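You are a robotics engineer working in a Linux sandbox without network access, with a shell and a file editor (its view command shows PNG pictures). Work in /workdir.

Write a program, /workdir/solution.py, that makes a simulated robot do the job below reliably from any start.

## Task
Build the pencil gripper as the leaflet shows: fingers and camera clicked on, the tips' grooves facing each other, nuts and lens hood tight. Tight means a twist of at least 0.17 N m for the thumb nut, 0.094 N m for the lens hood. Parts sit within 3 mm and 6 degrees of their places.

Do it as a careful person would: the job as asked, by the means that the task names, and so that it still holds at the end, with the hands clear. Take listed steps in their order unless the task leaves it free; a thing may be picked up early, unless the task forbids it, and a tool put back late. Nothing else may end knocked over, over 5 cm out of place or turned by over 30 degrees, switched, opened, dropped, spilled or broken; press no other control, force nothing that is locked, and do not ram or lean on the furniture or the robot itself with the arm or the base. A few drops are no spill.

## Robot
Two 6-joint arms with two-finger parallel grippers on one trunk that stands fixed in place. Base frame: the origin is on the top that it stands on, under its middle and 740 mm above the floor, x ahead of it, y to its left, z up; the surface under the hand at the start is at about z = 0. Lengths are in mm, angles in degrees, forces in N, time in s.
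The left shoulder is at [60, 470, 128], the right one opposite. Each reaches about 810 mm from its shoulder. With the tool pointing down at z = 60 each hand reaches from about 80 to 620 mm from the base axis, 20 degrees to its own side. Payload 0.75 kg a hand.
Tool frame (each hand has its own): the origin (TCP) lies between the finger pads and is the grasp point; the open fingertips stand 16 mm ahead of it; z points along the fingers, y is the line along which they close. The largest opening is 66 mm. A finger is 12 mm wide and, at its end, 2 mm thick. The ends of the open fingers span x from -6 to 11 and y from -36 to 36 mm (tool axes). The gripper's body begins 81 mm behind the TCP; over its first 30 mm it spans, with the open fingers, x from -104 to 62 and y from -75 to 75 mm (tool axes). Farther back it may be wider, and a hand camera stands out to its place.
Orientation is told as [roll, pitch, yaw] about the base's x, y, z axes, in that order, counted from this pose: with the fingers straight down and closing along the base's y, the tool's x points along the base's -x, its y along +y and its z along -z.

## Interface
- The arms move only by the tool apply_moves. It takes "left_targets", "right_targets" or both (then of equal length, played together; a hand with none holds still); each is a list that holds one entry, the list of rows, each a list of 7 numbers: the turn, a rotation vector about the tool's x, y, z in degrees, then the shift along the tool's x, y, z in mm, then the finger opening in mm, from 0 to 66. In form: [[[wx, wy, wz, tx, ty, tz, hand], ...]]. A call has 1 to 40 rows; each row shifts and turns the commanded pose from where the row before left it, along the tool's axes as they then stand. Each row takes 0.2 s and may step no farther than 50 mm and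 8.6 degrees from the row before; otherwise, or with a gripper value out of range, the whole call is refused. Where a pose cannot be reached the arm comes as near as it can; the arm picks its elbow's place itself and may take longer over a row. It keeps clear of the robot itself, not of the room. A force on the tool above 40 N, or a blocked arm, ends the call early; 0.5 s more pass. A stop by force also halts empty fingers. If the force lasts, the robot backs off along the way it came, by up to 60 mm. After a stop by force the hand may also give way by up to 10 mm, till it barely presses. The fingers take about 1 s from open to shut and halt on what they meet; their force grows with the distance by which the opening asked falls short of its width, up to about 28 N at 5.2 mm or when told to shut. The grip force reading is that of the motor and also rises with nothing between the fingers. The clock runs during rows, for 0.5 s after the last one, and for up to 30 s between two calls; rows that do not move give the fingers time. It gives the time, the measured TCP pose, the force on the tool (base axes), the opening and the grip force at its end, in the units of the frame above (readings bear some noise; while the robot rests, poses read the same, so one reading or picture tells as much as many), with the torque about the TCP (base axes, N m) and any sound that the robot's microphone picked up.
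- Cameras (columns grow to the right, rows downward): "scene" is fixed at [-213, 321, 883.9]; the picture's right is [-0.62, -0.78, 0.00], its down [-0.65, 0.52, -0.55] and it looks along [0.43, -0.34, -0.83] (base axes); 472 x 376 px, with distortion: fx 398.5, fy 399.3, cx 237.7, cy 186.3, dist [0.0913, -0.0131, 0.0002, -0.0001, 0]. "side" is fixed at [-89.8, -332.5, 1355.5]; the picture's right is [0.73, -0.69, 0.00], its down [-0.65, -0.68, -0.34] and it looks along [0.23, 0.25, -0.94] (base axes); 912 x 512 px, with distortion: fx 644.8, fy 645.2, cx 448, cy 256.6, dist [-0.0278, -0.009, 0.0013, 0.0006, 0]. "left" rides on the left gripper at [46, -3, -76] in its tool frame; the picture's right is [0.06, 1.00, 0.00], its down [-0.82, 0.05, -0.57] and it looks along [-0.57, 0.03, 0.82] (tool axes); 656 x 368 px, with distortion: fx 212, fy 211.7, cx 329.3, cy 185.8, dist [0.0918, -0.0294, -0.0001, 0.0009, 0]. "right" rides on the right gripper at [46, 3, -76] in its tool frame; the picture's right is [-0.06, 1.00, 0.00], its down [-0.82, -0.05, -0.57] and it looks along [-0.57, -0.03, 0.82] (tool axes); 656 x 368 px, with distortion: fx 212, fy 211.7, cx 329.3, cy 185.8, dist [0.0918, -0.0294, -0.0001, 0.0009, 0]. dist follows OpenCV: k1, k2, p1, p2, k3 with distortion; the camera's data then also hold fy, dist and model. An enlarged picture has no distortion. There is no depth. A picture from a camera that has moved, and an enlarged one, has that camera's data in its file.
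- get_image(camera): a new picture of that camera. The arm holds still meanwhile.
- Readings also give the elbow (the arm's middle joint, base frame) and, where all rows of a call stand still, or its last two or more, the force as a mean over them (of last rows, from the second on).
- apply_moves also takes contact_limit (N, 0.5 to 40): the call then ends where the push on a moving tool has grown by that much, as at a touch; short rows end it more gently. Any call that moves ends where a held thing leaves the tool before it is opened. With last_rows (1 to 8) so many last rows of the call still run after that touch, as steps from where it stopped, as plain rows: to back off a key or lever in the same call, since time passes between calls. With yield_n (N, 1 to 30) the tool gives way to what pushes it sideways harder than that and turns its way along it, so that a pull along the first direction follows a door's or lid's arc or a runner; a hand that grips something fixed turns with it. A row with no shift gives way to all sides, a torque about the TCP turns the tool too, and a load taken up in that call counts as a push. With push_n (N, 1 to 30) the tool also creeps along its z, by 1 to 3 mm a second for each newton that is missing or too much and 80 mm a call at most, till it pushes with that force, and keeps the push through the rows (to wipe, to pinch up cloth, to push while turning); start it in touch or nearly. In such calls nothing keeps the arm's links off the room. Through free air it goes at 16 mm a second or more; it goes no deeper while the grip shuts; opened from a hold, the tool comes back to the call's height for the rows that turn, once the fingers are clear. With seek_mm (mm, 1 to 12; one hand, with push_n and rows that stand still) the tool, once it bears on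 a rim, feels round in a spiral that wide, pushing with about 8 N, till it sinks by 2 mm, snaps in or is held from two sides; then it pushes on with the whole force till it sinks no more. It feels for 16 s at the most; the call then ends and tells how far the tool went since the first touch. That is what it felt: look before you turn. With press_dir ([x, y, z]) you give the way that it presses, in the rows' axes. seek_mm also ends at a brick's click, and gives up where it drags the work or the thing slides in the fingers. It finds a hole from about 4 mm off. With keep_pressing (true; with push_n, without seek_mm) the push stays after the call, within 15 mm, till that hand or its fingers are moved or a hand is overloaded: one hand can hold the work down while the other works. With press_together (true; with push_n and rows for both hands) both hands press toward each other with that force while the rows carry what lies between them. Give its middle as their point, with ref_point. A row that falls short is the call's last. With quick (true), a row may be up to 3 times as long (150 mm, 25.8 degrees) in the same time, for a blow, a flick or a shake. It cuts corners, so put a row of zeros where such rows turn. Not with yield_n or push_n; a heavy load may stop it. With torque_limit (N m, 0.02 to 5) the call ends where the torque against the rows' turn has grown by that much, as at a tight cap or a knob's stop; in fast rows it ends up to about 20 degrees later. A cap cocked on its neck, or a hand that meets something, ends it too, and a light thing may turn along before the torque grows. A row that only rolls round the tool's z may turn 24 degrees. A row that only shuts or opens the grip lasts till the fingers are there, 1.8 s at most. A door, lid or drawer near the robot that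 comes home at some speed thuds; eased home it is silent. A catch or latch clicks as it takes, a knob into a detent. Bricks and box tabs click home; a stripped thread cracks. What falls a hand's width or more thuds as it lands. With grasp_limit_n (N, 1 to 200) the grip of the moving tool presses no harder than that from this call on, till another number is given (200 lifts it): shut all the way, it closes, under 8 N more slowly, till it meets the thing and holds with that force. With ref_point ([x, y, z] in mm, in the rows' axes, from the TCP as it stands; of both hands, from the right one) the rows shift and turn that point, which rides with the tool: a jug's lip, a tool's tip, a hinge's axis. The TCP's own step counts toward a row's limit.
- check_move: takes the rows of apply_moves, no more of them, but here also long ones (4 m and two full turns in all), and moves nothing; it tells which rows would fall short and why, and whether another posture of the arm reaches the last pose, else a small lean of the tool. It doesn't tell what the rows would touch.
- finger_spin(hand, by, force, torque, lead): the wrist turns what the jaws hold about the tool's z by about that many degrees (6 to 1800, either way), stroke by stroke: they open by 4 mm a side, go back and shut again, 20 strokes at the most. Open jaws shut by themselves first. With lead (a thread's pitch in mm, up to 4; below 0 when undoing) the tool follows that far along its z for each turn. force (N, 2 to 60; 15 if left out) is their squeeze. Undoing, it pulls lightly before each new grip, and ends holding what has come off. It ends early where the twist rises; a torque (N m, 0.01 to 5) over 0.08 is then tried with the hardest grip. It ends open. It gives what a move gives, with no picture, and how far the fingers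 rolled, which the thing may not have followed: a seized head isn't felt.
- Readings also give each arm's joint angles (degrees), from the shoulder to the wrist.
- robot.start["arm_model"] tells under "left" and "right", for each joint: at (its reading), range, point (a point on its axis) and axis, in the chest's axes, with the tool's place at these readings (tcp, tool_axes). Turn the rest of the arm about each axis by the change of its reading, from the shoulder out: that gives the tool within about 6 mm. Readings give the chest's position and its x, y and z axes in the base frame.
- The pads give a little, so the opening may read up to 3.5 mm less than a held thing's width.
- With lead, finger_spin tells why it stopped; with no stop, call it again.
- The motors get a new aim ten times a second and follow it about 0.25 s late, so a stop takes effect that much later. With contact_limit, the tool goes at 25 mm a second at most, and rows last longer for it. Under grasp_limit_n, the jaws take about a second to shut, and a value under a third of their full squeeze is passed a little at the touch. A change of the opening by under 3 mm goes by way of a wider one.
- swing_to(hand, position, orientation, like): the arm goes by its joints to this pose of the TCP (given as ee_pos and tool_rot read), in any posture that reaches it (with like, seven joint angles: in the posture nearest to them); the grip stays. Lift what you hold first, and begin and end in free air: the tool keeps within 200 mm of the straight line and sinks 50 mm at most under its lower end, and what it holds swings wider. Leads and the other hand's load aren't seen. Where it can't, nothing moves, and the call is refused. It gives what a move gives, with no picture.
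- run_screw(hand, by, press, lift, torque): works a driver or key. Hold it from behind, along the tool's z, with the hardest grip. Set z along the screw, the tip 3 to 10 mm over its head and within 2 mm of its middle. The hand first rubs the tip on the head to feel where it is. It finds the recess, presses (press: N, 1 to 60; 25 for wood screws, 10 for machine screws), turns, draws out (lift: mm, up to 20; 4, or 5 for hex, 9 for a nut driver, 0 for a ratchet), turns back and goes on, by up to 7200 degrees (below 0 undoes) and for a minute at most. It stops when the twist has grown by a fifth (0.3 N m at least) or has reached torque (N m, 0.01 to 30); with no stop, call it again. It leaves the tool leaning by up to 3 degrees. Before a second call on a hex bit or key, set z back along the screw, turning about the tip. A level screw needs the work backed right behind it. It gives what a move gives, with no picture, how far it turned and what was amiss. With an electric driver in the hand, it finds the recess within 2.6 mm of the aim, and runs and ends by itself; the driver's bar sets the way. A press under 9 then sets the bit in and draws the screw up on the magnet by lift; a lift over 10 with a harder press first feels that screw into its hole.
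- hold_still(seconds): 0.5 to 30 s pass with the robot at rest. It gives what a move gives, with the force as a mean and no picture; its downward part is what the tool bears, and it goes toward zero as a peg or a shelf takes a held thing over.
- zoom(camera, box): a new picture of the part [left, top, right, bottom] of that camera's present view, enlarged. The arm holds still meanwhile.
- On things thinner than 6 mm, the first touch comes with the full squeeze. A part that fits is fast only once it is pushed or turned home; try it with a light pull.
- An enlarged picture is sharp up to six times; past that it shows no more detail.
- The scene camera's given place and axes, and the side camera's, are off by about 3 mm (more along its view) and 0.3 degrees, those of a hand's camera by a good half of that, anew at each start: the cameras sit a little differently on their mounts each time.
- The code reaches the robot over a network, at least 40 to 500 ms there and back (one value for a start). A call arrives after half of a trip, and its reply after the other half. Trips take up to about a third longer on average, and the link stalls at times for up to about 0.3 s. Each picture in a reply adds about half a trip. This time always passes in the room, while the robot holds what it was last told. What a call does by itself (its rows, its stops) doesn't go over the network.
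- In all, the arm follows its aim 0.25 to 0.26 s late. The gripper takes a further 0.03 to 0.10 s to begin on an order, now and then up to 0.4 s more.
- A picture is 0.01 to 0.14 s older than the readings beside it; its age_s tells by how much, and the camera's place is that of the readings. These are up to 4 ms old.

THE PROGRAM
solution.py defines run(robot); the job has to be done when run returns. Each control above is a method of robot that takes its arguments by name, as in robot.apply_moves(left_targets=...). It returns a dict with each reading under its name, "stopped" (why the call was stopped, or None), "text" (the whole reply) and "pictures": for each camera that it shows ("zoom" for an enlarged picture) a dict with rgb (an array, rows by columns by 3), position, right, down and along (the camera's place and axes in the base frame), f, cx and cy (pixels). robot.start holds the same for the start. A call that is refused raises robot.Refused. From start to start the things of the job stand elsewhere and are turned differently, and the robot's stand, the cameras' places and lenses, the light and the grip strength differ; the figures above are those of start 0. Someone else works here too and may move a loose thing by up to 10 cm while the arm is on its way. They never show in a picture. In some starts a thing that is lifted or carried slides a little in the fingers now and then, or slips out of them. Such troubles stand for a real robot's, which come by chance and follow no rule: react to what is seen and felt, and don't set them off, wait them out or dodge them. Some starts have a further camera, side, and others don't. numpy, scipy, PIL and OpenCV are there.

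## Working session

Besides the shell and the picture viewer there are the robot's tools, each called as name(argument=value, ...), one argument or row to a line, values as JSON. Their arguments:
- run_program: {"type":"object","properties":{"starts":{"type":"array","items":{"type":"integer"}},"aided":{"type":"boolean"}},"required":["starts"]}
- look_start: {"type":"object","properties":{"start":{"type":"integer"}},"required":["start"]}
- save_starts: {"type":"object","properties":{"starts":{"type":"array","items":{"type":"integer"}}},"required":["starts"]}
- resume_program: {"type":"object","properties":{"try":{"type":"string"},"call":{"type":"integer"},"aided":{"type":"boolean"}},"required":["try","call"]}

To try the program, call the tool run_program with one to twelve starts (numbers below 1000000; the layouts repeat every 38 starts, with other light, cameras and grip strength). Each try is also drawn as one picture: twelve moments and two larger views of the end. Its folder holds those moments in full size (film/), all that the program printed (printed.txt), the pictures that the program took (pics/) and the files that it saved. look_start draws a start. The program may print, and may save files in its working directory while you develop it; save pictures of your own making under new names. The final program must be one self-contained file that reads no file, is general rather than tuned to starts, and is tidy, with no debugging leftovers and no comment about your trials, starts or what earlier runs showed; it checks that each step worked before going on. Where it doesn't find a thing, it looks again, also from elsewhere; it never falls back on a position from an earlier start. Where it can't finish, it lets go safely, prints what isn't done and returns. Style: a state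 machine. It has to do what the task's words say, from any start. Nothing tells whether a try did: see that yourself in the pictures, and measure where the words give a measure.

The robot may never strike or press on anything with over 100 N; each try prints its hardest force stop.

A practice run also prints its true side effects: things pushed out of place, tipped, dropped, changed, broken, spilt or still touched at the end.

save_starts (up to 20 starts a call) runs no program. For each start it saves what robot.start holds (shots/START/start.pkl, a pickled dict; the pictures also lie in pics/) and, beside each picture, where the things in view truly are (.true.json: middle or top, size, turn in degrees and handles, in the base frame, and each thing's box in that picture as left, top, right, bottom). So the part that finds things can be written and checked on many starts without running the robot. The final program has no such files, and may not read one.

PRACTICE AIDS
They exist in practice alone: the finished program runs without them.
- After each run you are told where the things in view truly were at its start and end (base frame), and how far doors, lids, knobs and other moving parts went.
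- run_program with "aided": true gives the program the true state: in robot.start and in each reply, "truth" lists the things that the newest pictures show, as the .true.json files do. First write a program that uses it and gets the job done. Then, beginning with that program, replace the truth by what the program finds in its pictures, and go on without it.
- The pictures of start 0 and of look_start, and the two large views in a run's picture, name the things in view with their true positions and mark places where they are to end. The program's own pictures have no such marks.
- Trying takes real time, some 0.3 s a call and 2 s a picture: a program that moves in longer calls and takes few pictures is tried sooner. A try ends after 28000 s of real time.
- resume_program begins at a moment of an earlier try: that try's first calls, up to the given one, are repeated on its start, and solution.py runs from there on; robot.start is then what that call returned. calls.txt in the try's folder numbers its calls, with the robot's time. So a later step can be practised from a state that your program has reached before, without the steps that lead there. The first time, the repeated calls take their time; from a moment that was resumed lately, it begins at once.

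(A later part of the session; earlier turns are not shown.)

run_program(
  starts=[18,32,34,40,42,45,46,47,49,50,57,59],
)

```text
start 18: the program ran to its end; ended at 2000 s after 1081 calls; force stops 0; side effects: none; picture: runs/031_start18/film.png
truly, at the start (base frame, mm): gripper motor middle [113.0, 2.0, 28.0], turned -17.0 degrees; driver board middle [396.0, 125.0, 18.0], turned -108.0 degrees; light ring middle [101.0, 132.0, 4.0], turned -32.0 degrees; motor shell middle [305.0, 127.0, 12.0], turned -103.0 degrees; jaw guide middle [126.0, 270.0, 8.0], turned -141.0 degrees; pinion middle [184.0, 33.0, 5.0], turned 41.0 degrees; slotted cover middle [336.0, 287.0, 15.0], turned -99.0 degrees; ball bearing middle [181.0, -273.0, 5.0], turned 128.0 degrees; toothed jaw middle [351.0, -168.0, 17.0], turned 27.0 degrees; grooved tip middle [275.0, -187.0, 15.0], turned 93.0 degrees; toothed jaw middle [210.0, -452.0, 17.0], turned -1.0 degrees; grooved tip middle [446.0, -360.0, 15.0], turned 172.0 degrees; camera post middle [191.0, -158.0, 25.0], turned -65.0 degrees; thumb nut middle [172.0, -359.0, 12.0], turned -61.0 degrees; gripper finger middle [388.0, -368.0, 26.0], turned 0.0 degrees; thumb nut middle [304.0, -226.0, 12.0], turned 88.0 degrees
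truly, at the end (base frame, mm): gripper motor middle [270.0, -50.0, 56.0], turned 90.0 degrees; driver board middle [270.0, -77.0, 41.0], turned 90.0 degrees; light ring middle [270.0, -50.0, 32.0], turned 90.0 degrees; motor shell middle [270.0, -50.0, 48.0], turned -90.0 degrees; jaw guide middle [271.0, -50.0, 68.0], turned 90.0 degrees; pinion middle [270.0, -50.0, 70.0], turned 1.0 degrees; slotted cover middle [270.0, -51.0, 79.0], turned 90.0 degrees; ball bearing middle [270.0, -50.0, 79.0], turned 130.0 degrees; toothed jaw middle [287.0, -50.0, 82.0], turned -90.0 degrees; grooved tip middle [270.0, -66.0, 138.0], turned 89.0 degrees; toothed jaw middle [254.0, -50.0, 82.0], turned 89.0 degrees; grooved tip middle [271.0, -34.0, 138.0], turned -90.0 degrees; camera post middle [318.0, -50.0, 53.0], turned 87.0 degrees; thumb nut middle [270.0, -96.0, 94.0], turned -77.0 degrees; gripper finger middle [261.0, -66.0, 113.0], turned 89.0 degrees; thumb nut middle [270.0, -4.0, 94.0], turned 79.0 degrees
the gripper is built

start 32: the program ran to its end; ended at 2102 s after 1280 calls; force stops 0; side effects: none; picture: runs/031_start32/film.png
truly, at the start (base frame, mm): gripper motor middle [466.0, 342.0, 28.0], turned 138.0 degrees; driver board middle [378.0, 276.0, 18.0], turned -101.0 degrees; light ring middle [193.0, 55.0, 4.0], turned -139.0 degrees; motor shell middle [349.0, 148.0, 12.0], turned 102.0 degrees; jaw guide middle [69.0, 143.0, 8.0], turned -80.0 degrees; pinion middle [248.0, -402.0, 5.0], turned 74.0 degrees; slotted cover middle [234.0, 308.0, 15.0], turned -57.0 degrees; ball bearing middle [432.0, 63.0, 5.0], turned 100.0 degrees; toothed jaw middle [253.0, -208.0, 17.0], turned -114.0 degrees; grooved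 tip middle [330.0, -119.0, 15.0], turned 153.0 degrees; toothed jaw middle [494.0, -20.0, 17.0], turned 80.0 degrees; grooved tip middle [193.0, -220.0, 15.0], turned -148.0 degrees; camera post middle [364.0, -298.0, 25.0], turned -8.0 degrees; thumb nut middle [189.0, -329.0, 12.0], turned 100.0 degrees; gripper finger middle [382.0, -366.0, 26.0], turned 138.0 degrees; thumb nut middle [213.0, -37.0, 12.0], turned 173.0 degrees
truly, at the end (base frame, mm): gripper motor middle [320.0, 0.0, 56.0], turned -90.0 degrees; driver board middle [320.0, -27.0, 41.0], turned 90.0 degrees; light ring middle [320.0, 0.0, 32.0], turned 90.0 degrees; motor shell middle [320.0, -1.0, 48.0], turned 90.0 degrees; jaw guide middle [320.0, 0.0, 68.0], turned 90.0 degrees; pinion middle [320.0, 1.0, 70.0], turned -54.0 degrees; slotted cover middle [320.0, 0.0, 79.0], turned 90.0 degrees; ball bearing middle [320.0, 0.0, 79.0], turned 44.0 degrees; toothed jaw middle [337.0, 3.0, 82.0], turned -90.0 degrees; grooved tip middle [320.0, -16.0, 138.0], turned 89.0 degrees; toothed jaw middle [303.0, 0.0, 82.0], turned 89.0 degrees; grooved tip middle [320.0, 18.0, 138.0], turned -90.0 degrees; camera post middle [368.0, 0.0, 53.0], turned -177.0 degrees; thumb nut middle [320.0, -46.0, 94.0], turned 87.0 degrees; gripper finger middle [330.0, 19.0, 113.0], turned -90.0 degrees; thumb nut middle [320.0, 46.0, 94.0], turned 142.0 degrees
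the hand does not come to rest round the lens hood
the gripper is built

start 34: the program ran to its end; ended at 2588 s after 1248 calls; force stops 0; side effects: none; picture: runs/031_start34/film.png
truly, at the start (base frame, mm): gripper motor middle [465.0, 43.0, 28.0], turned -156.0 degrees; driver board middle [457.0, 224.0, 18.0], turned -108.0 degrees; light ring middle [157.0, 194.0, 4.0], turned 105.0 degrees; motor shell middle [335.0, 194.0, 12.0], turned -90.0 degrees; jaw guide middle [468.0, 337.0, 8.0], turned 151.0 degrees; pinion middle [236.0, -324.0, 5.0], turned 168.0 degrees; slotted cover middle [272.0, 342.0, 15.0], turned -58.0 degrees; ball bearing middle [286.0, -153.0, 5.0], turned -100.0 degrees; toothed jaw middle [124.0, -138.0, 17.0], turned 137.0 degrees; grooved tip middle [486.0, -326.0, 15.0], turned 150.0 degrees; toothed jaw middle [395.0, -286.0, 17.0], turned -96.0 degrees; grooved tip middle [240.0, -375.0, 15.0], turned 100.0 degrees; camera post middle [395.0, 192.0, 25.0], turned 79.0 degrees; thumb nut middle [406.0, -185.0, 12.0], turned -174.0 degrees; gripper finger middle [190.0, -86.0, 26.0], turned -170.0 degrees; thumb nut middle [397.0, 98.0, 12.0], turned -57.0 degrees
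truly, at the end (base frame, mm): gripper motor middle [320.0, 0.0, 56.0], turned -180.0 degrees; driver board middle [320.0, -27.0, 41.0], turned 90.0 degrees; light ring middle [320.0, 0.0, 32.0], turned 90.0 degrees; motor shell middle [321.0, 0.0, 48.0], turned -90.0 degrees; jaw guide middle [321.0, 0.0, 68.0], turned 90.0 degrees; pinion middle [320.0, 0.0, 70.0], turned 29.0 degrees; slotted cover middle [320.0, 0.0, 79.0], turned -90.0 degrees; ball bearing middle [320.0, 0.0, 79.0], turned -108.0 degrees; toothed jaw middle [337.0, -1.0, 82.0], turned -90.0 degrees; grooved tip middle [320.0, -15.0, 138.0], turned 89.0 degrees; toothed jaw middle [303.0, 1.0, 82.0], turned 90.0 degrees; grooved tip middle [321.0, 15.0, 138.0], turned -91.0 degrees; camera post middle [368.0, 0.0, 53.0], turned -91.0 degrees; thumb nut middle [320.0, -46.0, 94.0], turned -172.0 degrees; gripper finger middle [330.0, 15.0, 113.0], turned -91.0 degrees; thumb nut middle [320.0, 46.0, 94.0], turned -100.0 degrees
the grooved tip does not go in
the grooved tip does not go in
the grooved tip does not go in
the lens hood is not where it was
the gripper is built

start 40: the program ran to its end; ended at 1919 s after 1132 calls; force stops 0; side effects: none; picture: runs/031_start40/film.png
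truly, at the start (base frame, mm): gripper motor middle [455.0, -32.0, 28.0], turned -49.0 degrees; driver board middle [466.0, 185.0, 18.0], turned -79.0 degrees; light ring middle [138.0, 130.0, 4.0], turned -159.0 degrees; motor shell middle [202.0, -69.0, 12.0], turned -122.0 degrees; jaw guide middle [91.0, 291.0, 8.0], turned 93.0 degrees; pinion middle [435.0, 34.0, 5.0], turned 74.0 degrees; slotted cover middle [327.0, 304.0, 15.0], turned -108.0 degrees; ball bearing middle [220.0, 39.0, 5.0], turned 40.0 degrees; toothed jaw middle [348.0, -219.0, 17.0], turned -179.0 degrees; grooved tip middle [317.0, -320.0, 15.0], turned -1.0 degrees; toothed jaw middle [207.0, -296.0, 17.0], turned 164.0 degrees; grooved tip middle [455.0, -251.0, 15.0], turned 37.0 degrees; camera post middle [377.0, -287.0, 25.0], turned -46.0 degrees; thumb nut middle [367.0, -155.0, 12.0], turned 42.0 degrees; gripper finger middle [424.0, -190.0, 26.0], turned -144.0 degrees; thumb nut middle [536.0, -363.0, 12.0], turned 56.0 degrees
truly, at the end (base frame, mm): gripper motor middle [320.0, 0.0, 56.0], turned 0.0 degrees; driver board middle [320.0, -28.0, 41.0], turned -90.0 degrees; light ring middle [320.0, 0.0, 32.0], turned 90.0 degrees; motor shell middle [320.0, 0.0, 48.0], turned -90.0 degrees; jaw guide middle [320.0, 0.0, 68.0], turned -90.0 degrees; pinion middle [321.0, 0.0, 70.0], turned 45.0 degrees; slotted cover middle [320.0, 0.0, 79.0], turned 90.0 degrees; ball bearing middle [320.0, 0.0, 79.0], turned 153.0 degrees; toothed jaw middle [337.0, -3.0, 82.0], turned -90.0 degrees; grooved tip middle [320.0, 13.0, 138.0], turned -90.0 degrees; toothed jaw middle [303.0, 2.0, 82.0], turned 89.0 degrees; grooved tip middle [319.0, -14.0, 138.0], turned 90.0 degrees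; camera post middle [368.0, 0.0, 53.0], turned 88.0 degrees; thumb nut middle [320.0, -46.0, 94.0], turned 35.0 degrees; gripper finger middle [330.0, 13.0, 113.0], turned -90.0 degrees; thumb nut middle [320.0, 46.0, 94.0], turned 108.0 degrees
the gripper is built

start 42: the program ran to its end; ended at 1880 s after 1043 calls; force stops 0; side effects: none; picture: runs/031_start42/film.png
truly, at the start (base frame, mm): gripper motor middle [227.0, -81.0, 28.0], turned -69.0 degrees; driver board middle [423.0, 131.0, 18.0], turned -114.0 degrees; light ring middle [17.0, 316.0, 4.0], turned -73.0 degrees; motor shell middle [330.0, -88.0, 12.0], turned -11.0 degrees; jaw guide middle [481.0, 369.0, 8.0], turned 30.0 degrees; pinion middle [236.0, -165.0, 5.0], turned -122.0 degrees; slotted cover middle [291.0, 304.0, 15.0], turned -64.0 degrees; ball bearing middle [409.0, 52.0, 5.0], turned 114.0 degrees; toothed jaw middle [442.0, -80.0, 17.0], turned 91.0 degrees; grooved tip middle [359.0, 14.0, 15.0], turned 115.0 degrees; toothed jaw middle [340.0, -168.0, 17.0], turned 1.0 degrees; grooved tip middle [408.0, -278.0, 15.0], turned -146.0 degrees; camera post middle [462.0, -152.0, 25.0], turned 61.0 degrees; thumb nut middle [307.0, 172.0, 12.0], turned 69.0 degrees; gripper finger middle [103.0, 76.0, 26.0], turned 179.0 degrees; thumb nut middle [183.0, 98.0, 12.0], turned -172.0 degrees
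truly, at the end (base frame, mm): gripper motor middle [270.0, 50.0, 56.0], turned 0.0 degrees; driver board middle [270.0, 22.0, 41.0], turned -90.0 degrees; light ring middle [270.0, 50.0, 32.0], turned 90.0 degrees; motor shell middle [270.0, 50.0, 48.0], turned -90.0 degrees; jaw guide middle [270.0, 50.0, 68.0], turned -90.0 degrees; pinion middle [270.0, 50.0, 70.0], turned 89.0 degrees; slotted cover middle [269.0, 50.0, 79.0], turned -90.0 degrees; ball bearing middle [270.0, 50.0, 79.0], turned -142.0 degrees; toothed jaw middle [253.0, 51.0, 82.0], turned 90.0 degrees; grooved tip middle [270.0, 65.0, 138.0], turned -90.0 degrees; toothed jaw middle [287.0, 50.0, 82.0], turned -90.0 degrees; grooved tip middle [270.0, 35.0, 138.0], turned 90.0 degrees; camera post middle [318.0, 50.0, 53.0], turned 87.0 degrees; thumb nut middle [270.0, 96.0, 94.0], turned 36.0 degrees; gripper finger middle [279.0, 66.0, 113.0], turned -90.0 degrees; thumb nut middle [270.0, 4.0, 94.0], turned 130.0 degrees
the gripper is built

start 45: the program ran to its end; ended at 1789 s after 1095 calls; force stops 0; side effects: none; picture: runs/031_start45/film.png
truly, at the start (base frame, mm): gripper motor middle [410.0, -108.0, 28.0], turned 31.0 degrees; driver board middle [336.0, 137.0, 18.0], turned -79.0 degrees; light ring middle [125.0, 28.0, 4.0], turned -61.0 degrees; motor shell middle [108.0, 199.0, 12.0], turned 30.0 degrees; jaw guide middle [537.0, 311.0, 8.0], turned 27.0 degrees; pinion middle [364.0, -169.0, 5.0], turned -1.0 degrees; slotted cover middle [334.0, 267.0, 15.0], turned -69.0 degrees; ball bearing middle [210.0, 51.0, 5.0], turned -26.0 degrees; toothed jaw middle [134.0, -331.0, 17.0], turned 178.0 degrees; grooved tip middle [386.0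, -216.0, 15.0], turned 55.0 degrees; toothed jaw middle [211.0, -92.0, 17.0], turned 156.0 degrees; grooved tip middle [438.0, -413.0, 15.0], turned 68.0 degrees; camera post middle [207.0, -239.0, 25.0], turned -33.0 degrees; thumb nut middle [411.0, 85.0, 12.0], turned 126.0 degrees; gripper finger middle [313.0, -194.0, 26.0], turned -166.0 degrees; thumb nut middle [101.0, -244.0, 12.0], turned -49.0 degrees
truly, at the end (base frame, mm): gripper motor middle [320.0, 0.0, 56.0], turned -90.0 degrees; driver board middle [320.0, -29.0, 41.0], turned -90.0 degrees; light ring middle [320.0, 0.0, 32.0], turned 90.0 degrees; motor shell middle [320.0, 0.0, 48.0], turned -90.0 degrees; jaw guide middle [320.0, 0.0, 68.0], turned -90.0 degrees; pinion middle [320.0, 1.0, 70.0], turned -64.0 degrees; slotted cover middle [320.0, 0.0, 79.0], turned 90.0 degrees; ball bearing middle [320.0, 1.0, 79.0], turned 98.0 degrees; toothed jaw middle [303.0, 2.0, 82.0], turned 90.0 degrees; grooved tip middle [320.0, 16.0, 138.0], turned -92.0 degrees; toothed jaw middle [337.0, 1.0, 82.0], turned -90.0 degrees; grooved tip middle [320.0, -14.0, 138.0], turned 89.0 degrees; camera post middle [368.0, 0.0, 53.0], turned 91.0 degrees; thumb nut middle [320.0, 46.0, 94.0], turned 83.0 degrees; gripper finger middle [330.0, 17.0, 113.0], turned -90.0 degrees; thumb nut middle [320.0, -46.0, 94.0], turned -101.0 degrees
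the gripper is built

start 46: the program ran to its end; ended at 2495 s after 1287 calls; force stops 0; side effects: none; picture: runs/031_start46/film.png
truly, at the start (base frame, mm): gripper motor middle [486.0, -38.0, 28.0], turned 118.0 degrees; driver board middle [427.0, 145.0, 18.0], turned -101.0 degrees; light ring middle [132.0, 145.0, 4.0], turned -152.0 degrees; motor shell middle [153.0, 45.0, 12.0], turned 4.0 degrees; jaw guide middle [212.0, 369.0, 8.0], turned -172.0 degrees; pinion middle [291.0, -357.0, 5.0], turned 99.0 degrees; slotted cover middle [330.0, 233.0, 15.0], turned -96.0 degrees; ball bearing middle [243.0, -240.0, 5.0], turned 114.0 degrees; toothed jaw middle [437.0, -221.0, 17.0], turned -134.0 degrees; grooved tip middle [444.0, -382.0, 15.0], turned 60.0 degrees; toothed jaw middle [519.0, -355.0, 17.0], turned 41.0 degrees; grooved tip middle [421.0, -328.0, 15.0], turned 9.0 degrees; camera post middle [392.0, 263.0, 25.0], turned -144.0 degrees; thumb nut middle [441.0, 44.0, 12.0], turned 25.0 degrees; gripper finger middle [418.0, -97.0, 26.0], turned 15.0 degrees; thumb nut middle [353.0, -124.0, 12.0], turned -62.0 degrees
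truly, at the end (base frame, mm): gripper motor middle [320.0, 0.0, 56.0], turned 180.0 degrees; driver board middle [320.0, -27.0, 41.0], turned 90.0 degrees; light ring middle [320.0, 0.0, 32.0], turned 90.0 degrees; motor shell middle [320.0, 0.0, 48.0], turned -90.0 degrees; jaw guide middle [320.0, 0.0, 68.0], turned -90.0 degrees; pinion middle [320.0, 0.0, 70.0], turned -29.0 degrees; slotted cover middle [320.0, 0.0, 79.0], turned 90.0 degrees; ball bearing middle [320.0, 0.0, 79.0], turned -88.0 degrees; toothed jaw middle [304.0, 0.0, 82.0], turned 90.0 degrees; grooved tip middle [320.0, -16.0, 138.0], turned 90.0 degrees; toothed jaw middle [337.0, 1.0, 82.0], turned -89.0 degrees; grooved tip middle [321.0, 17.0, 138.0], turned -89.0 degrees; camera post middle [368.0, 0.0, 53.0], turned 87.0 degrees; thumb nut middle [320.0, 46.0, 94.0], turned -13.0 degrees; gripper finger middle [330.0, 17.0, 113.0], turned -89.0 degrees; thumb nut middle [320.0, -46.0, 94.0], turned 6.0 degrees
a part has left the hand
a part has left the hand
the thumb nut is not fast in its seat
a part has left the hand
a part has left the hand
the gripper is built

start 47: the program ran to its end; ended at 2354 s after 1306 calls; force stops 0; side effects: none; picture: runs/031_start47/film.png
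truly, at the start (base frame, mm): gripper motor middle [216.0, -71.0, 28.0], turned -115.0 degrees; driver board middle [518.0, 128.0, 18.0], turned -72.0 degrees; light ring middle [269.0, 162.0, 4.0], turned 26.0 degrees; motor shell middle [172.0, 36.0, 12.0], turned -155.0 degrees; jaw guide middle [165.0, 309.0, 8.0], turned -5.0 degrees; pinion middle [411.0, 144.0, 5.0], turned -88.0 degrees; slotted cover middle [399.0, 320.0, 15.0], turned -82.0 degrees; ball bearing middle [199.0, -196.0, 5.0], turned -101.0 degrees; toothed jaw middle [528.0, -24.0, 17.0], turned 105.0 degrees; grooved tip middle [421.0, -374.0, 15.0], turned 153.0 degrees; toothed jaw middle [435.0, -266.0, 17.0], turned 91.0 degrees; grooved tip middle [375.0, -109.0, 15.0], turned 51.0 degrees; camera post middle [510.0, -228.0, 25.0], turned -151.0 degrees; thumb nut middle [292.0, -342.0, 12.0], turned -132.0 degrees; gripper finger middle [363.0, -179.0, 26.0], turned -31.0 degrees; thumb nut middle [397.0, 34.0, 12.0], turned -174.0 degrees
truly, at the end (base frame, mm): gripper motor middle [320.0, 0.0, 56.0], turned 90.0 degrees; driver board middle [320.0, -27.0, 41.0], turned -90.0 degrees; light ring middle [320.0, -1.0, 32.0], turned 90.0 degrees; motor shell middle [320.0, 0.0, 48.0], turned -90.0 degrees; jaw guide middle [320.0, 0.0, 68.0], turned 90.0 degrees; pinion middle [320.0, 1.0, 70.0], turned 20.0 degrees; slotted cover middle [320.0, 0.0, 79.0], turned 90.0 degrees; ball bearing middle [320.0, 0.0, 79.0], turned -116.0 degrees; toothed jaw middle [303.0, 3.0, 82.0], turned 90.0 degrees; grooved tip middle [321.0, 15.0, 138.0], turned -90.0 degrees; toothed jaw middle [338.0, -1.0, 82.0], turned -90.0 degrees; grooved tip middle [320.0, -13.0, 138.0], turned 89.0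 degrees; camera post middle [368.0, 0.0, 53.0], turned -2.0 degrees; thumb nut middle [320.0, -46.0, 94.0], turned -134.0 degrees; gripper finger middle [311.0, -13.0, 113.0], turned 90.0 degrees; thumb nut middle [320.0, 46.0, 94.0], turned -23.0 degrees
the motor is not where it was
the thumb nut is not seen in the hand
the grooved tip does not go in
the hand does not come to rest round the lens hood
the gripper is built

start 49: the program ran to its end; ended at 1806 s after 1111 calls; force stops 0; side effects: none; picture: runs/031_start49/film.png
truly, at the start (base frame, mm): gripper motor middle [369.0, 125.0, 28.0], turned 107.0 degrees; driver board middle [457.0, 187.0, 18.0], turned -70.0 degrees; light ring middle [168.0, 100.0, 4.0], turned -170.0 degrees; motor shell middle [455.0, 300.0, 12.0], turned -10.0 degrees; jaw guide middle [174.0, 246.0, 8.0], turned 131.0 degrees; pinion middle [113.0, -41.0, 5.0], turned 19.0 degrees; slotted cover middle [314.0, 235.0, 15.0], turned -69.0 degrees; ball bearing middle [418.0, 86.0, 5.0], turned 60.0 degrees; toothed jaw middle [135.0, -157.0, 17.0], turned 11.0 degrees; grooved tip middle [195.0, -74.0, 15.0], turned 161.0 degrees; toothed jaw middle [185.0, 11.0, 17.0], turned -76.0 degrees; grooved tip middle [197.0, -181.0, 15.0], turned -144.0 degrees; camera post middle [434.0, -118.0, 25.0], turned 164.0 degrees; thumb nut middle [403.0, -223.0, 12.0], turned 103.0 degrees; gripper finger middle [447.0, -51.0, 26.0], turned -14.0 degrees; thumb nut middle [236.0, -27.0, 12.0], turned 74.0 degrees
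truly, at the end (base frame, mm): gripper motor middle [320.0, 0.0, 56.0], turned -90.0 degrees; light ring middle [320.0, 0.0, 32.0], turned -90.0 degrees; motor shell middle [320.0, 0.0, 48.0], turned -90.0 degrees; jaw guide middle [320.0, 0.0, 68.0], turned -90.0 degrees; pinion middle [321.0, 0.0, 70.0], turned -57.0 degrees; slotted cover middle [320.0, 0.0, 79.0], turned 90.0 degrees; ball bearing middle [320.0, 0.0, 79.0], turned -165.0 degrees; toothed jaw middle [303.0, 1.0, 82.0], turned 90.0 degrees; grooved tip middle [319.0, -15.0, 138.0], turned 90.0 degrees; toothed jaw middle [337.0, 1.0, 82.0], turned -91.0 degrees; grooved tip middle [320.0, 17.0, 138.0], turned -91.0 degrees; camera post middle [368.0, 0.0, 53.0], turned -94.0 degrees; thumb nut middle [320.0, -46.0, 94.0], turned 112.0 degrees; gripper finger middle [310.0, -15.0, 113.0], turned 90.0 degrees; thumb nut middle [320.0, 46.0, 94.0], turned 7.0 degrees; gripper finger middle [330.0, 17.0, 113.0], turned -91.0 degrees
the camera is not where it was
the gripper is built

start 50: the program ran to its end; ended at 1963 s after 1179 calls; force stops 0; side effects: none; picture: runs/031_start50/film.png
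truly, at the start (base frame, mm): gripper motor middle [162.0, 45.0, 28.0], turned -158.0 degrees; driver board middle [438.0, 242.0, 18.0], turned -95.0 degrees; light ring middle [236.0, 181.0, 4.0], turned -92.0 degrees; motor shell middle [357.0, 150.0, 12.0], turned -89.0 degrees; jaw guide middle [229.0, 338.0, 8.0], turned 90.0 degrees; pinion middle [420.0, -311.0, 5.0], turned -126.0 degrees; slotted cover middle [317.0, 304.0, 15.0], turned -92.0 degrees; ball bearing middle [205.0, -13.0, 5.0], turned -75.0 degrees; toothed jaw middle [447.0, 77.0, 17.0], turned 80.0 degrees; grooved tip middle [263.0, -154.0, 15.0], turned 175.0 degrees; toothed jaw middle [256.0, -199.0, 17.0], turned -21.0 degrees; grooved tip middle [332.0, -161.0, 15.0], turned -73.0 degrees; camera post middle [547.0, -354.0, 25.0], turned 59.0 degrees; thumb nut middle [192.0, -167.0, 12.0], turned 28.0 degrees; gripper finger middle [209.0, -302.0, 26.0], turned -160.0 degrees; thumb nut middle [266.0, -85.0, 12.0], turned -33.0 degrees
truly, at the end (base frame, mm): gripper motor middle [320.0, 0.0, 56.0], turned 180.0 degrees; driver board middle [320.0, -29.0, 41.0], turned -90.0 degrees; light ring middle [320.0, -1.0, 32.0], turned 90.0 degrees; motor shell middle [320.0, -1.0, 48.0], turned 90.0 degrees; jaw guide middle [320.0, 0.0, 68.0], turned -90.0 degrees; pinion middle [320.0, 0.0, 70.0], turned 119.0 degrees; slotted cover middle [319.0, 0.0, 79.0], turned 90.0 degrees; ball bearing middle [320.0, 0.0, 79.0], turned 78.0 degrees; toothed jaw middle [337.0, -1.0, 82.0], turned -90.0 degrees; grooved tip middle [319.0, -17.0, 138.0], turned 90.0 degrees; toothed jaw middle [303.0, -1.0, 82.0], turned 90.0 degrees; grooved tip middle [320.0, 15.0, 138.0], turned -93.0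 degrees; camera post middle [368.0, 0.0, 53.0], turned 177.0 degrees; thumb nut middle [320.0, -46.0, 94.0], turned -16.0 degrees; gripper finger middle [329.0, 15.0, 113.0], turned -90.0 degrees; thumb nut middle [320.0, 46.0, 94.0], turned -145.0 degrees
the gripper is built

start 57: the program ran to its end; ended at 2133 s after 1241 calls; force stops 0; side effects: none; picture: runs/031_start57/film.png
truly, at the start (base frame, mm): gripper motor middle [148.0, 83.0, 28.0], turned -26.0 degrees; driver board middle [434.0, 237.0, 18.0], turned -67.0 degrees; light ring middle [549.0, 345.0, 4.0], turned 110.0 degrees; motor shell middle [439.0, 60.0, 12.0], turned -70.0 degrees; jaw guide middle [227.0, 301.0, 8.0], turned 85.0 degrees; pinion middle [157.0, -324.0, 5.0], turned -53.0 degrees; slotted cover middle [305.0, 333.0, 15.0], turned -90.0 degrees; ball bearing middle [499.0, -87.0, 5.0], turned 132.0 degrees; toothed jaw middle [240.0, -128.0, 17.0], turned 178.0 degrees; grooved tip middle [286.0, -402.0, 15.0], turned 27.0 degrees; toothed jaw middle [503.0, -292.0, 17.0], turned -175.0 degrees; grooved tip middle [367.0, -374.0, 15.0], turned 97.0 degrees; camera post middle [158.0, -1.0, 25.0], turned 123.0 degrees; thumb nut middle [326.0, 121.0, 12.0], turned -136.0 degrees; gripper finger middle [308.0, -326.0, 26.0], turned 47.0 degrees; thumb nut middle [240.0, -222.0, 12.0], turned -94.0 degrees
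truly, at the end (base frame, mm): gripper motor middle [320.0, 0.0, 56.0], turned -179.0 degrees; driver board middle [320.0, -27.0, 41.0], turned 90.0 degrees; light ring middle [320.0, -1.0, 32.0], turned 90.0 degrees; motor shell middle [321.0, 0.0, 48.0], turned -90.0 degrees; jaw guide middle [320.0, 0.0, 68.0], turned -90.0 degrees; pinion middle [320.0, 1.0, 70.0], turned 178.0 degrees; slotted cover middle [320.0, 0.0, 79.0], turned 90.0 degrees; ball bearing middle [321.0, 1.0, 79.0], turned 134.0 degrees; toothed jaw middle [338.0, 1.0, 82.0], turned -90.0 degrees; grooved tip middle [320.0, -15.0, 138.0], turned 90.0 degrees; toothed jaw middle [303.0, 1.0, 82.0], turned 90.0 degrees; grooved tip middle [321.0, 17.0, 138.0], turned -91.0 degrees; camera post middle [368.0, 0.0, 53.0], turned 178.0 degrees; thumb nut middle [320.0, 46.0, 94.0], turned -153.0 degrees; gripper finger middle [311.0, -15.0, 113.0], turned 90.0 degrees; thumb nut middle [320.0, -46.0, 94.0], turned -117.0 degrees
the grip on the lens hood is not as wide as it should be
the gripper is built

start 59: the program ran to its end; ended at 1952 s after 1176 calls; force stops 0; side effects: none; picture: runs/031_start59/film.png
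truly, at the start (base frame, mm): gripper motor middle [173.0, 93.0, 28.0], turned -79.0 degrees; driver board middle [352.0, 287.0, 18.0], turned -61.0 degrees; light ring middle [231.0, 173.0, 4.0], turned 174.0 degrees; motor shell middle [458.0, 114.0, 12.0], turned -20.0 degrees; jaw guide middle [162.0, 322.0, 8.0], turned -111.0 degrees; pinion middle [556.0, -230.0, 5.0], turned -140.0 degrees; slotted cover middle [453.0, 321.0, 15.0], turned -63.0 degrees; ball bearing middle [315.0, -164.0, 5.0], turned -51.0 degrees; toothed jaw middle [344.0, -283.0, 17.0], turned -60.0 degrees; grooved tip middle [221.0, -149.0, 15.0], turned -126.0 degrees; toothed jaw middle [398.0, -208.0, 17.0], turned 74.0 degrees; grooved tip middle [481.0, -276.0, 15.0], turned 28.0 degrees; camera post middle [314.0, -103.0, 25.0], turned 121.0 degrees; thumb nut middle [485.0, 1.0, 12.0], turned 24.0 degrees; gripper finger middle [136.0, -250.0, 26.0], turned -83.0 degrees; thumb nut middle [293.0, -230.0, 12.0], turned 174.0 degrees
truly, at the end (base frame, mm): gripper motor middle [320.0, 0.0, 56.0], turned 90.0 degrees; light ring middle [320.0, 0.0, 32.0], turned -90.0 degrees; motor shell middle [320.0, 0.0, 48.0], turned -90.0 degrees; jaw guide middle [320.0, 0.0, 68.0], turned 90.0 degrees; pinion middle [320.0, 0.0, 70.0], turned -122.0 degrees; slotted cover middle [320.0, 0.0, 79.0], turned 90.0 degrees; ball bearing middle [320.0, 0.0, 79.0], turned 102.0 degrees; toothed jaw middle [303.0, 0.0, 82.0], turned 90.0 degrees; grooved tip middle [321.0, 16.0, 138.0], turned -90.0 degrees; toothed jaw middle [337.0, 0.0, 82.0], turned -90.0 degrees; grooved tip middle [320.0, -16.0, 138.0], turned 91.0 degrees; camera post middle [368.0, 0.0, 53.0], turned 178.0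 degrees; thumb nut middle [320.0, -46.0, 94.0], turned 87.0 degrees; gripper finger middle [330.0, 16.0, 113.0], turned -90.0 degrees; thumb nut middle [320.0, 46.0, 94.0], turned -169.0 degrees; gripper finger middle [310.0, -16.0, 113.0], turned 90.0 degrees
the grooved tip does not go in
the gripper is built
```

```bash
cd /workdir/dev; cp -r /workdir/dev /workdir/dev_031
for d in ../runs/031_*; do echo $(basename $d) $(grep -o 'heard: [a-z]*' $d/trace.txt | sort | uniq -c | tr '\n' ' ') wiggles $(grep -c '== wiggle' $d/trace.txt); done; for s in 32 40 47; do echo; grep 'MOUNTED \(pin\|tooth\|gripper\|groov\)' ../runs/031_start$s/trace.txt | cut -c1-90; done
```

```text
031_start18 3 heard: snap wiggles 0
031_start32 3 heard: snap wiggles 4
031_start34 3 heard: snap wiggles 9
031_start40 3 heard: snap wiggles 3
031_start42 3 heard: snap wiggles 1
031_start45 3 heard: snap wiggles 0
031_start46 3 heard: snap wiggles 0
031_start47 3 heard: snap wiggles 4
031_start49 3 heard: snap wiggles 1
031_start50 3 heard: snap wiggles 1
031_start57 3 heard: snap wiggles 1
031_start59 3 heard: snap wiggles 8

[283]    MOUNTED pinion [-0.75  0.13 -0.03  0.12  0.04  0.02] base [321.2   -0.09   0.  ] 
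[341]    MOUNTED toothed jaw [-1.13  0.4   0.   -0.04 -0.15 -0.12] base [321.19  -0.11   0
[373]    MOUNTED toothed jaw [ 0.85 -0.45  0.04 -0.14 -0.1  -0.32] base [321.25  -0.09   0
[818]    MOUNTED gripper finger [-0.92  0.08  0.    0.38  0.01  0.16] base [321.17  -0.31 
[854]    MOUNTED gripper finger [ 0.35 -0.19  0.04 -0.13  0.24 -0.3 ] base [321.17  -0.33 
[894]    MOUNTED grooved tip [-1.81  0.06  0.   -0.13 -0.9   0.29] base [321.18  -0.35   0
[937]    MOUNTED grooved tip [ 0.24  0.56  0.02 -0.56  0.11 -1.06] base [321.19  -0.26   0

[289]    MOUNTED pinion [ 0.39  0.28  0.04  0.33 -0.09  0.2 ] base [318.18   1.05   0.01] 
[327]    MOUNTED toothed jaw [ 0.33  0.2   0.   -0.27 -0.01 -0.06] base [318.4    0.6    0
[360]    MOUNTED toothed jaw [ 0.68 -0.36  0.02 -0.05 -0.07  0.14] base [318.36   0.57   0
[707]    MOUNTED gripper finger [ 0.48  0.21  0.03 -0.05  0.01  0.19] base [318.18   0.52 
[748]    MOUNTED gripper finger [-0.25 -0.2   0.02  0.06 -0.06  0.59] base [318.17   0.5  
[781]    MOUNTED grooved tip [-0.52  0.43  0.01  0.13  0.04  0.05] base [318.17   0.51   0
[824]    MOUNTED grooved tip [ 2.06  0.69  0.03 -0.15  0.03  0.26] base [318.22   0.51   0

[336]    MOUNTED pinion [ 0.02  0.77 -0.01  0.4   0.3  -0.14] base [327.47   2.56   0.  ] 
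[392]    MOUNTED toothed jaw [-0.14  0.83 -0.   -0.11  0.07 -0.33] base [327.51   2.57   0
[434]    MOUNTED toothed jaw [ 0.93 -0.99  0.01  0.25  0.19 -0.21] base [327.31   2.57   0
[816]    MOUNTED gripper finger [-2.6   0.53  0.06  0.08  0.16 -0.22] base [327.53   2.57 
[848]    MOUNTED gripper finger [ 1.15 -0.44  0.04 -0.03  0.03 -0.67] base [327.49   2.51 
[890]    MOUNTED grooved tip [-1.78  0.89  0.02  0.05  0.14  0.02] base [327.47   2.48  -0
[954]    MOUNTED grooved tip [ 1.86  0.06  0.04 -0.37  0.2  -0.  ] base [327.42   2.56   0
```

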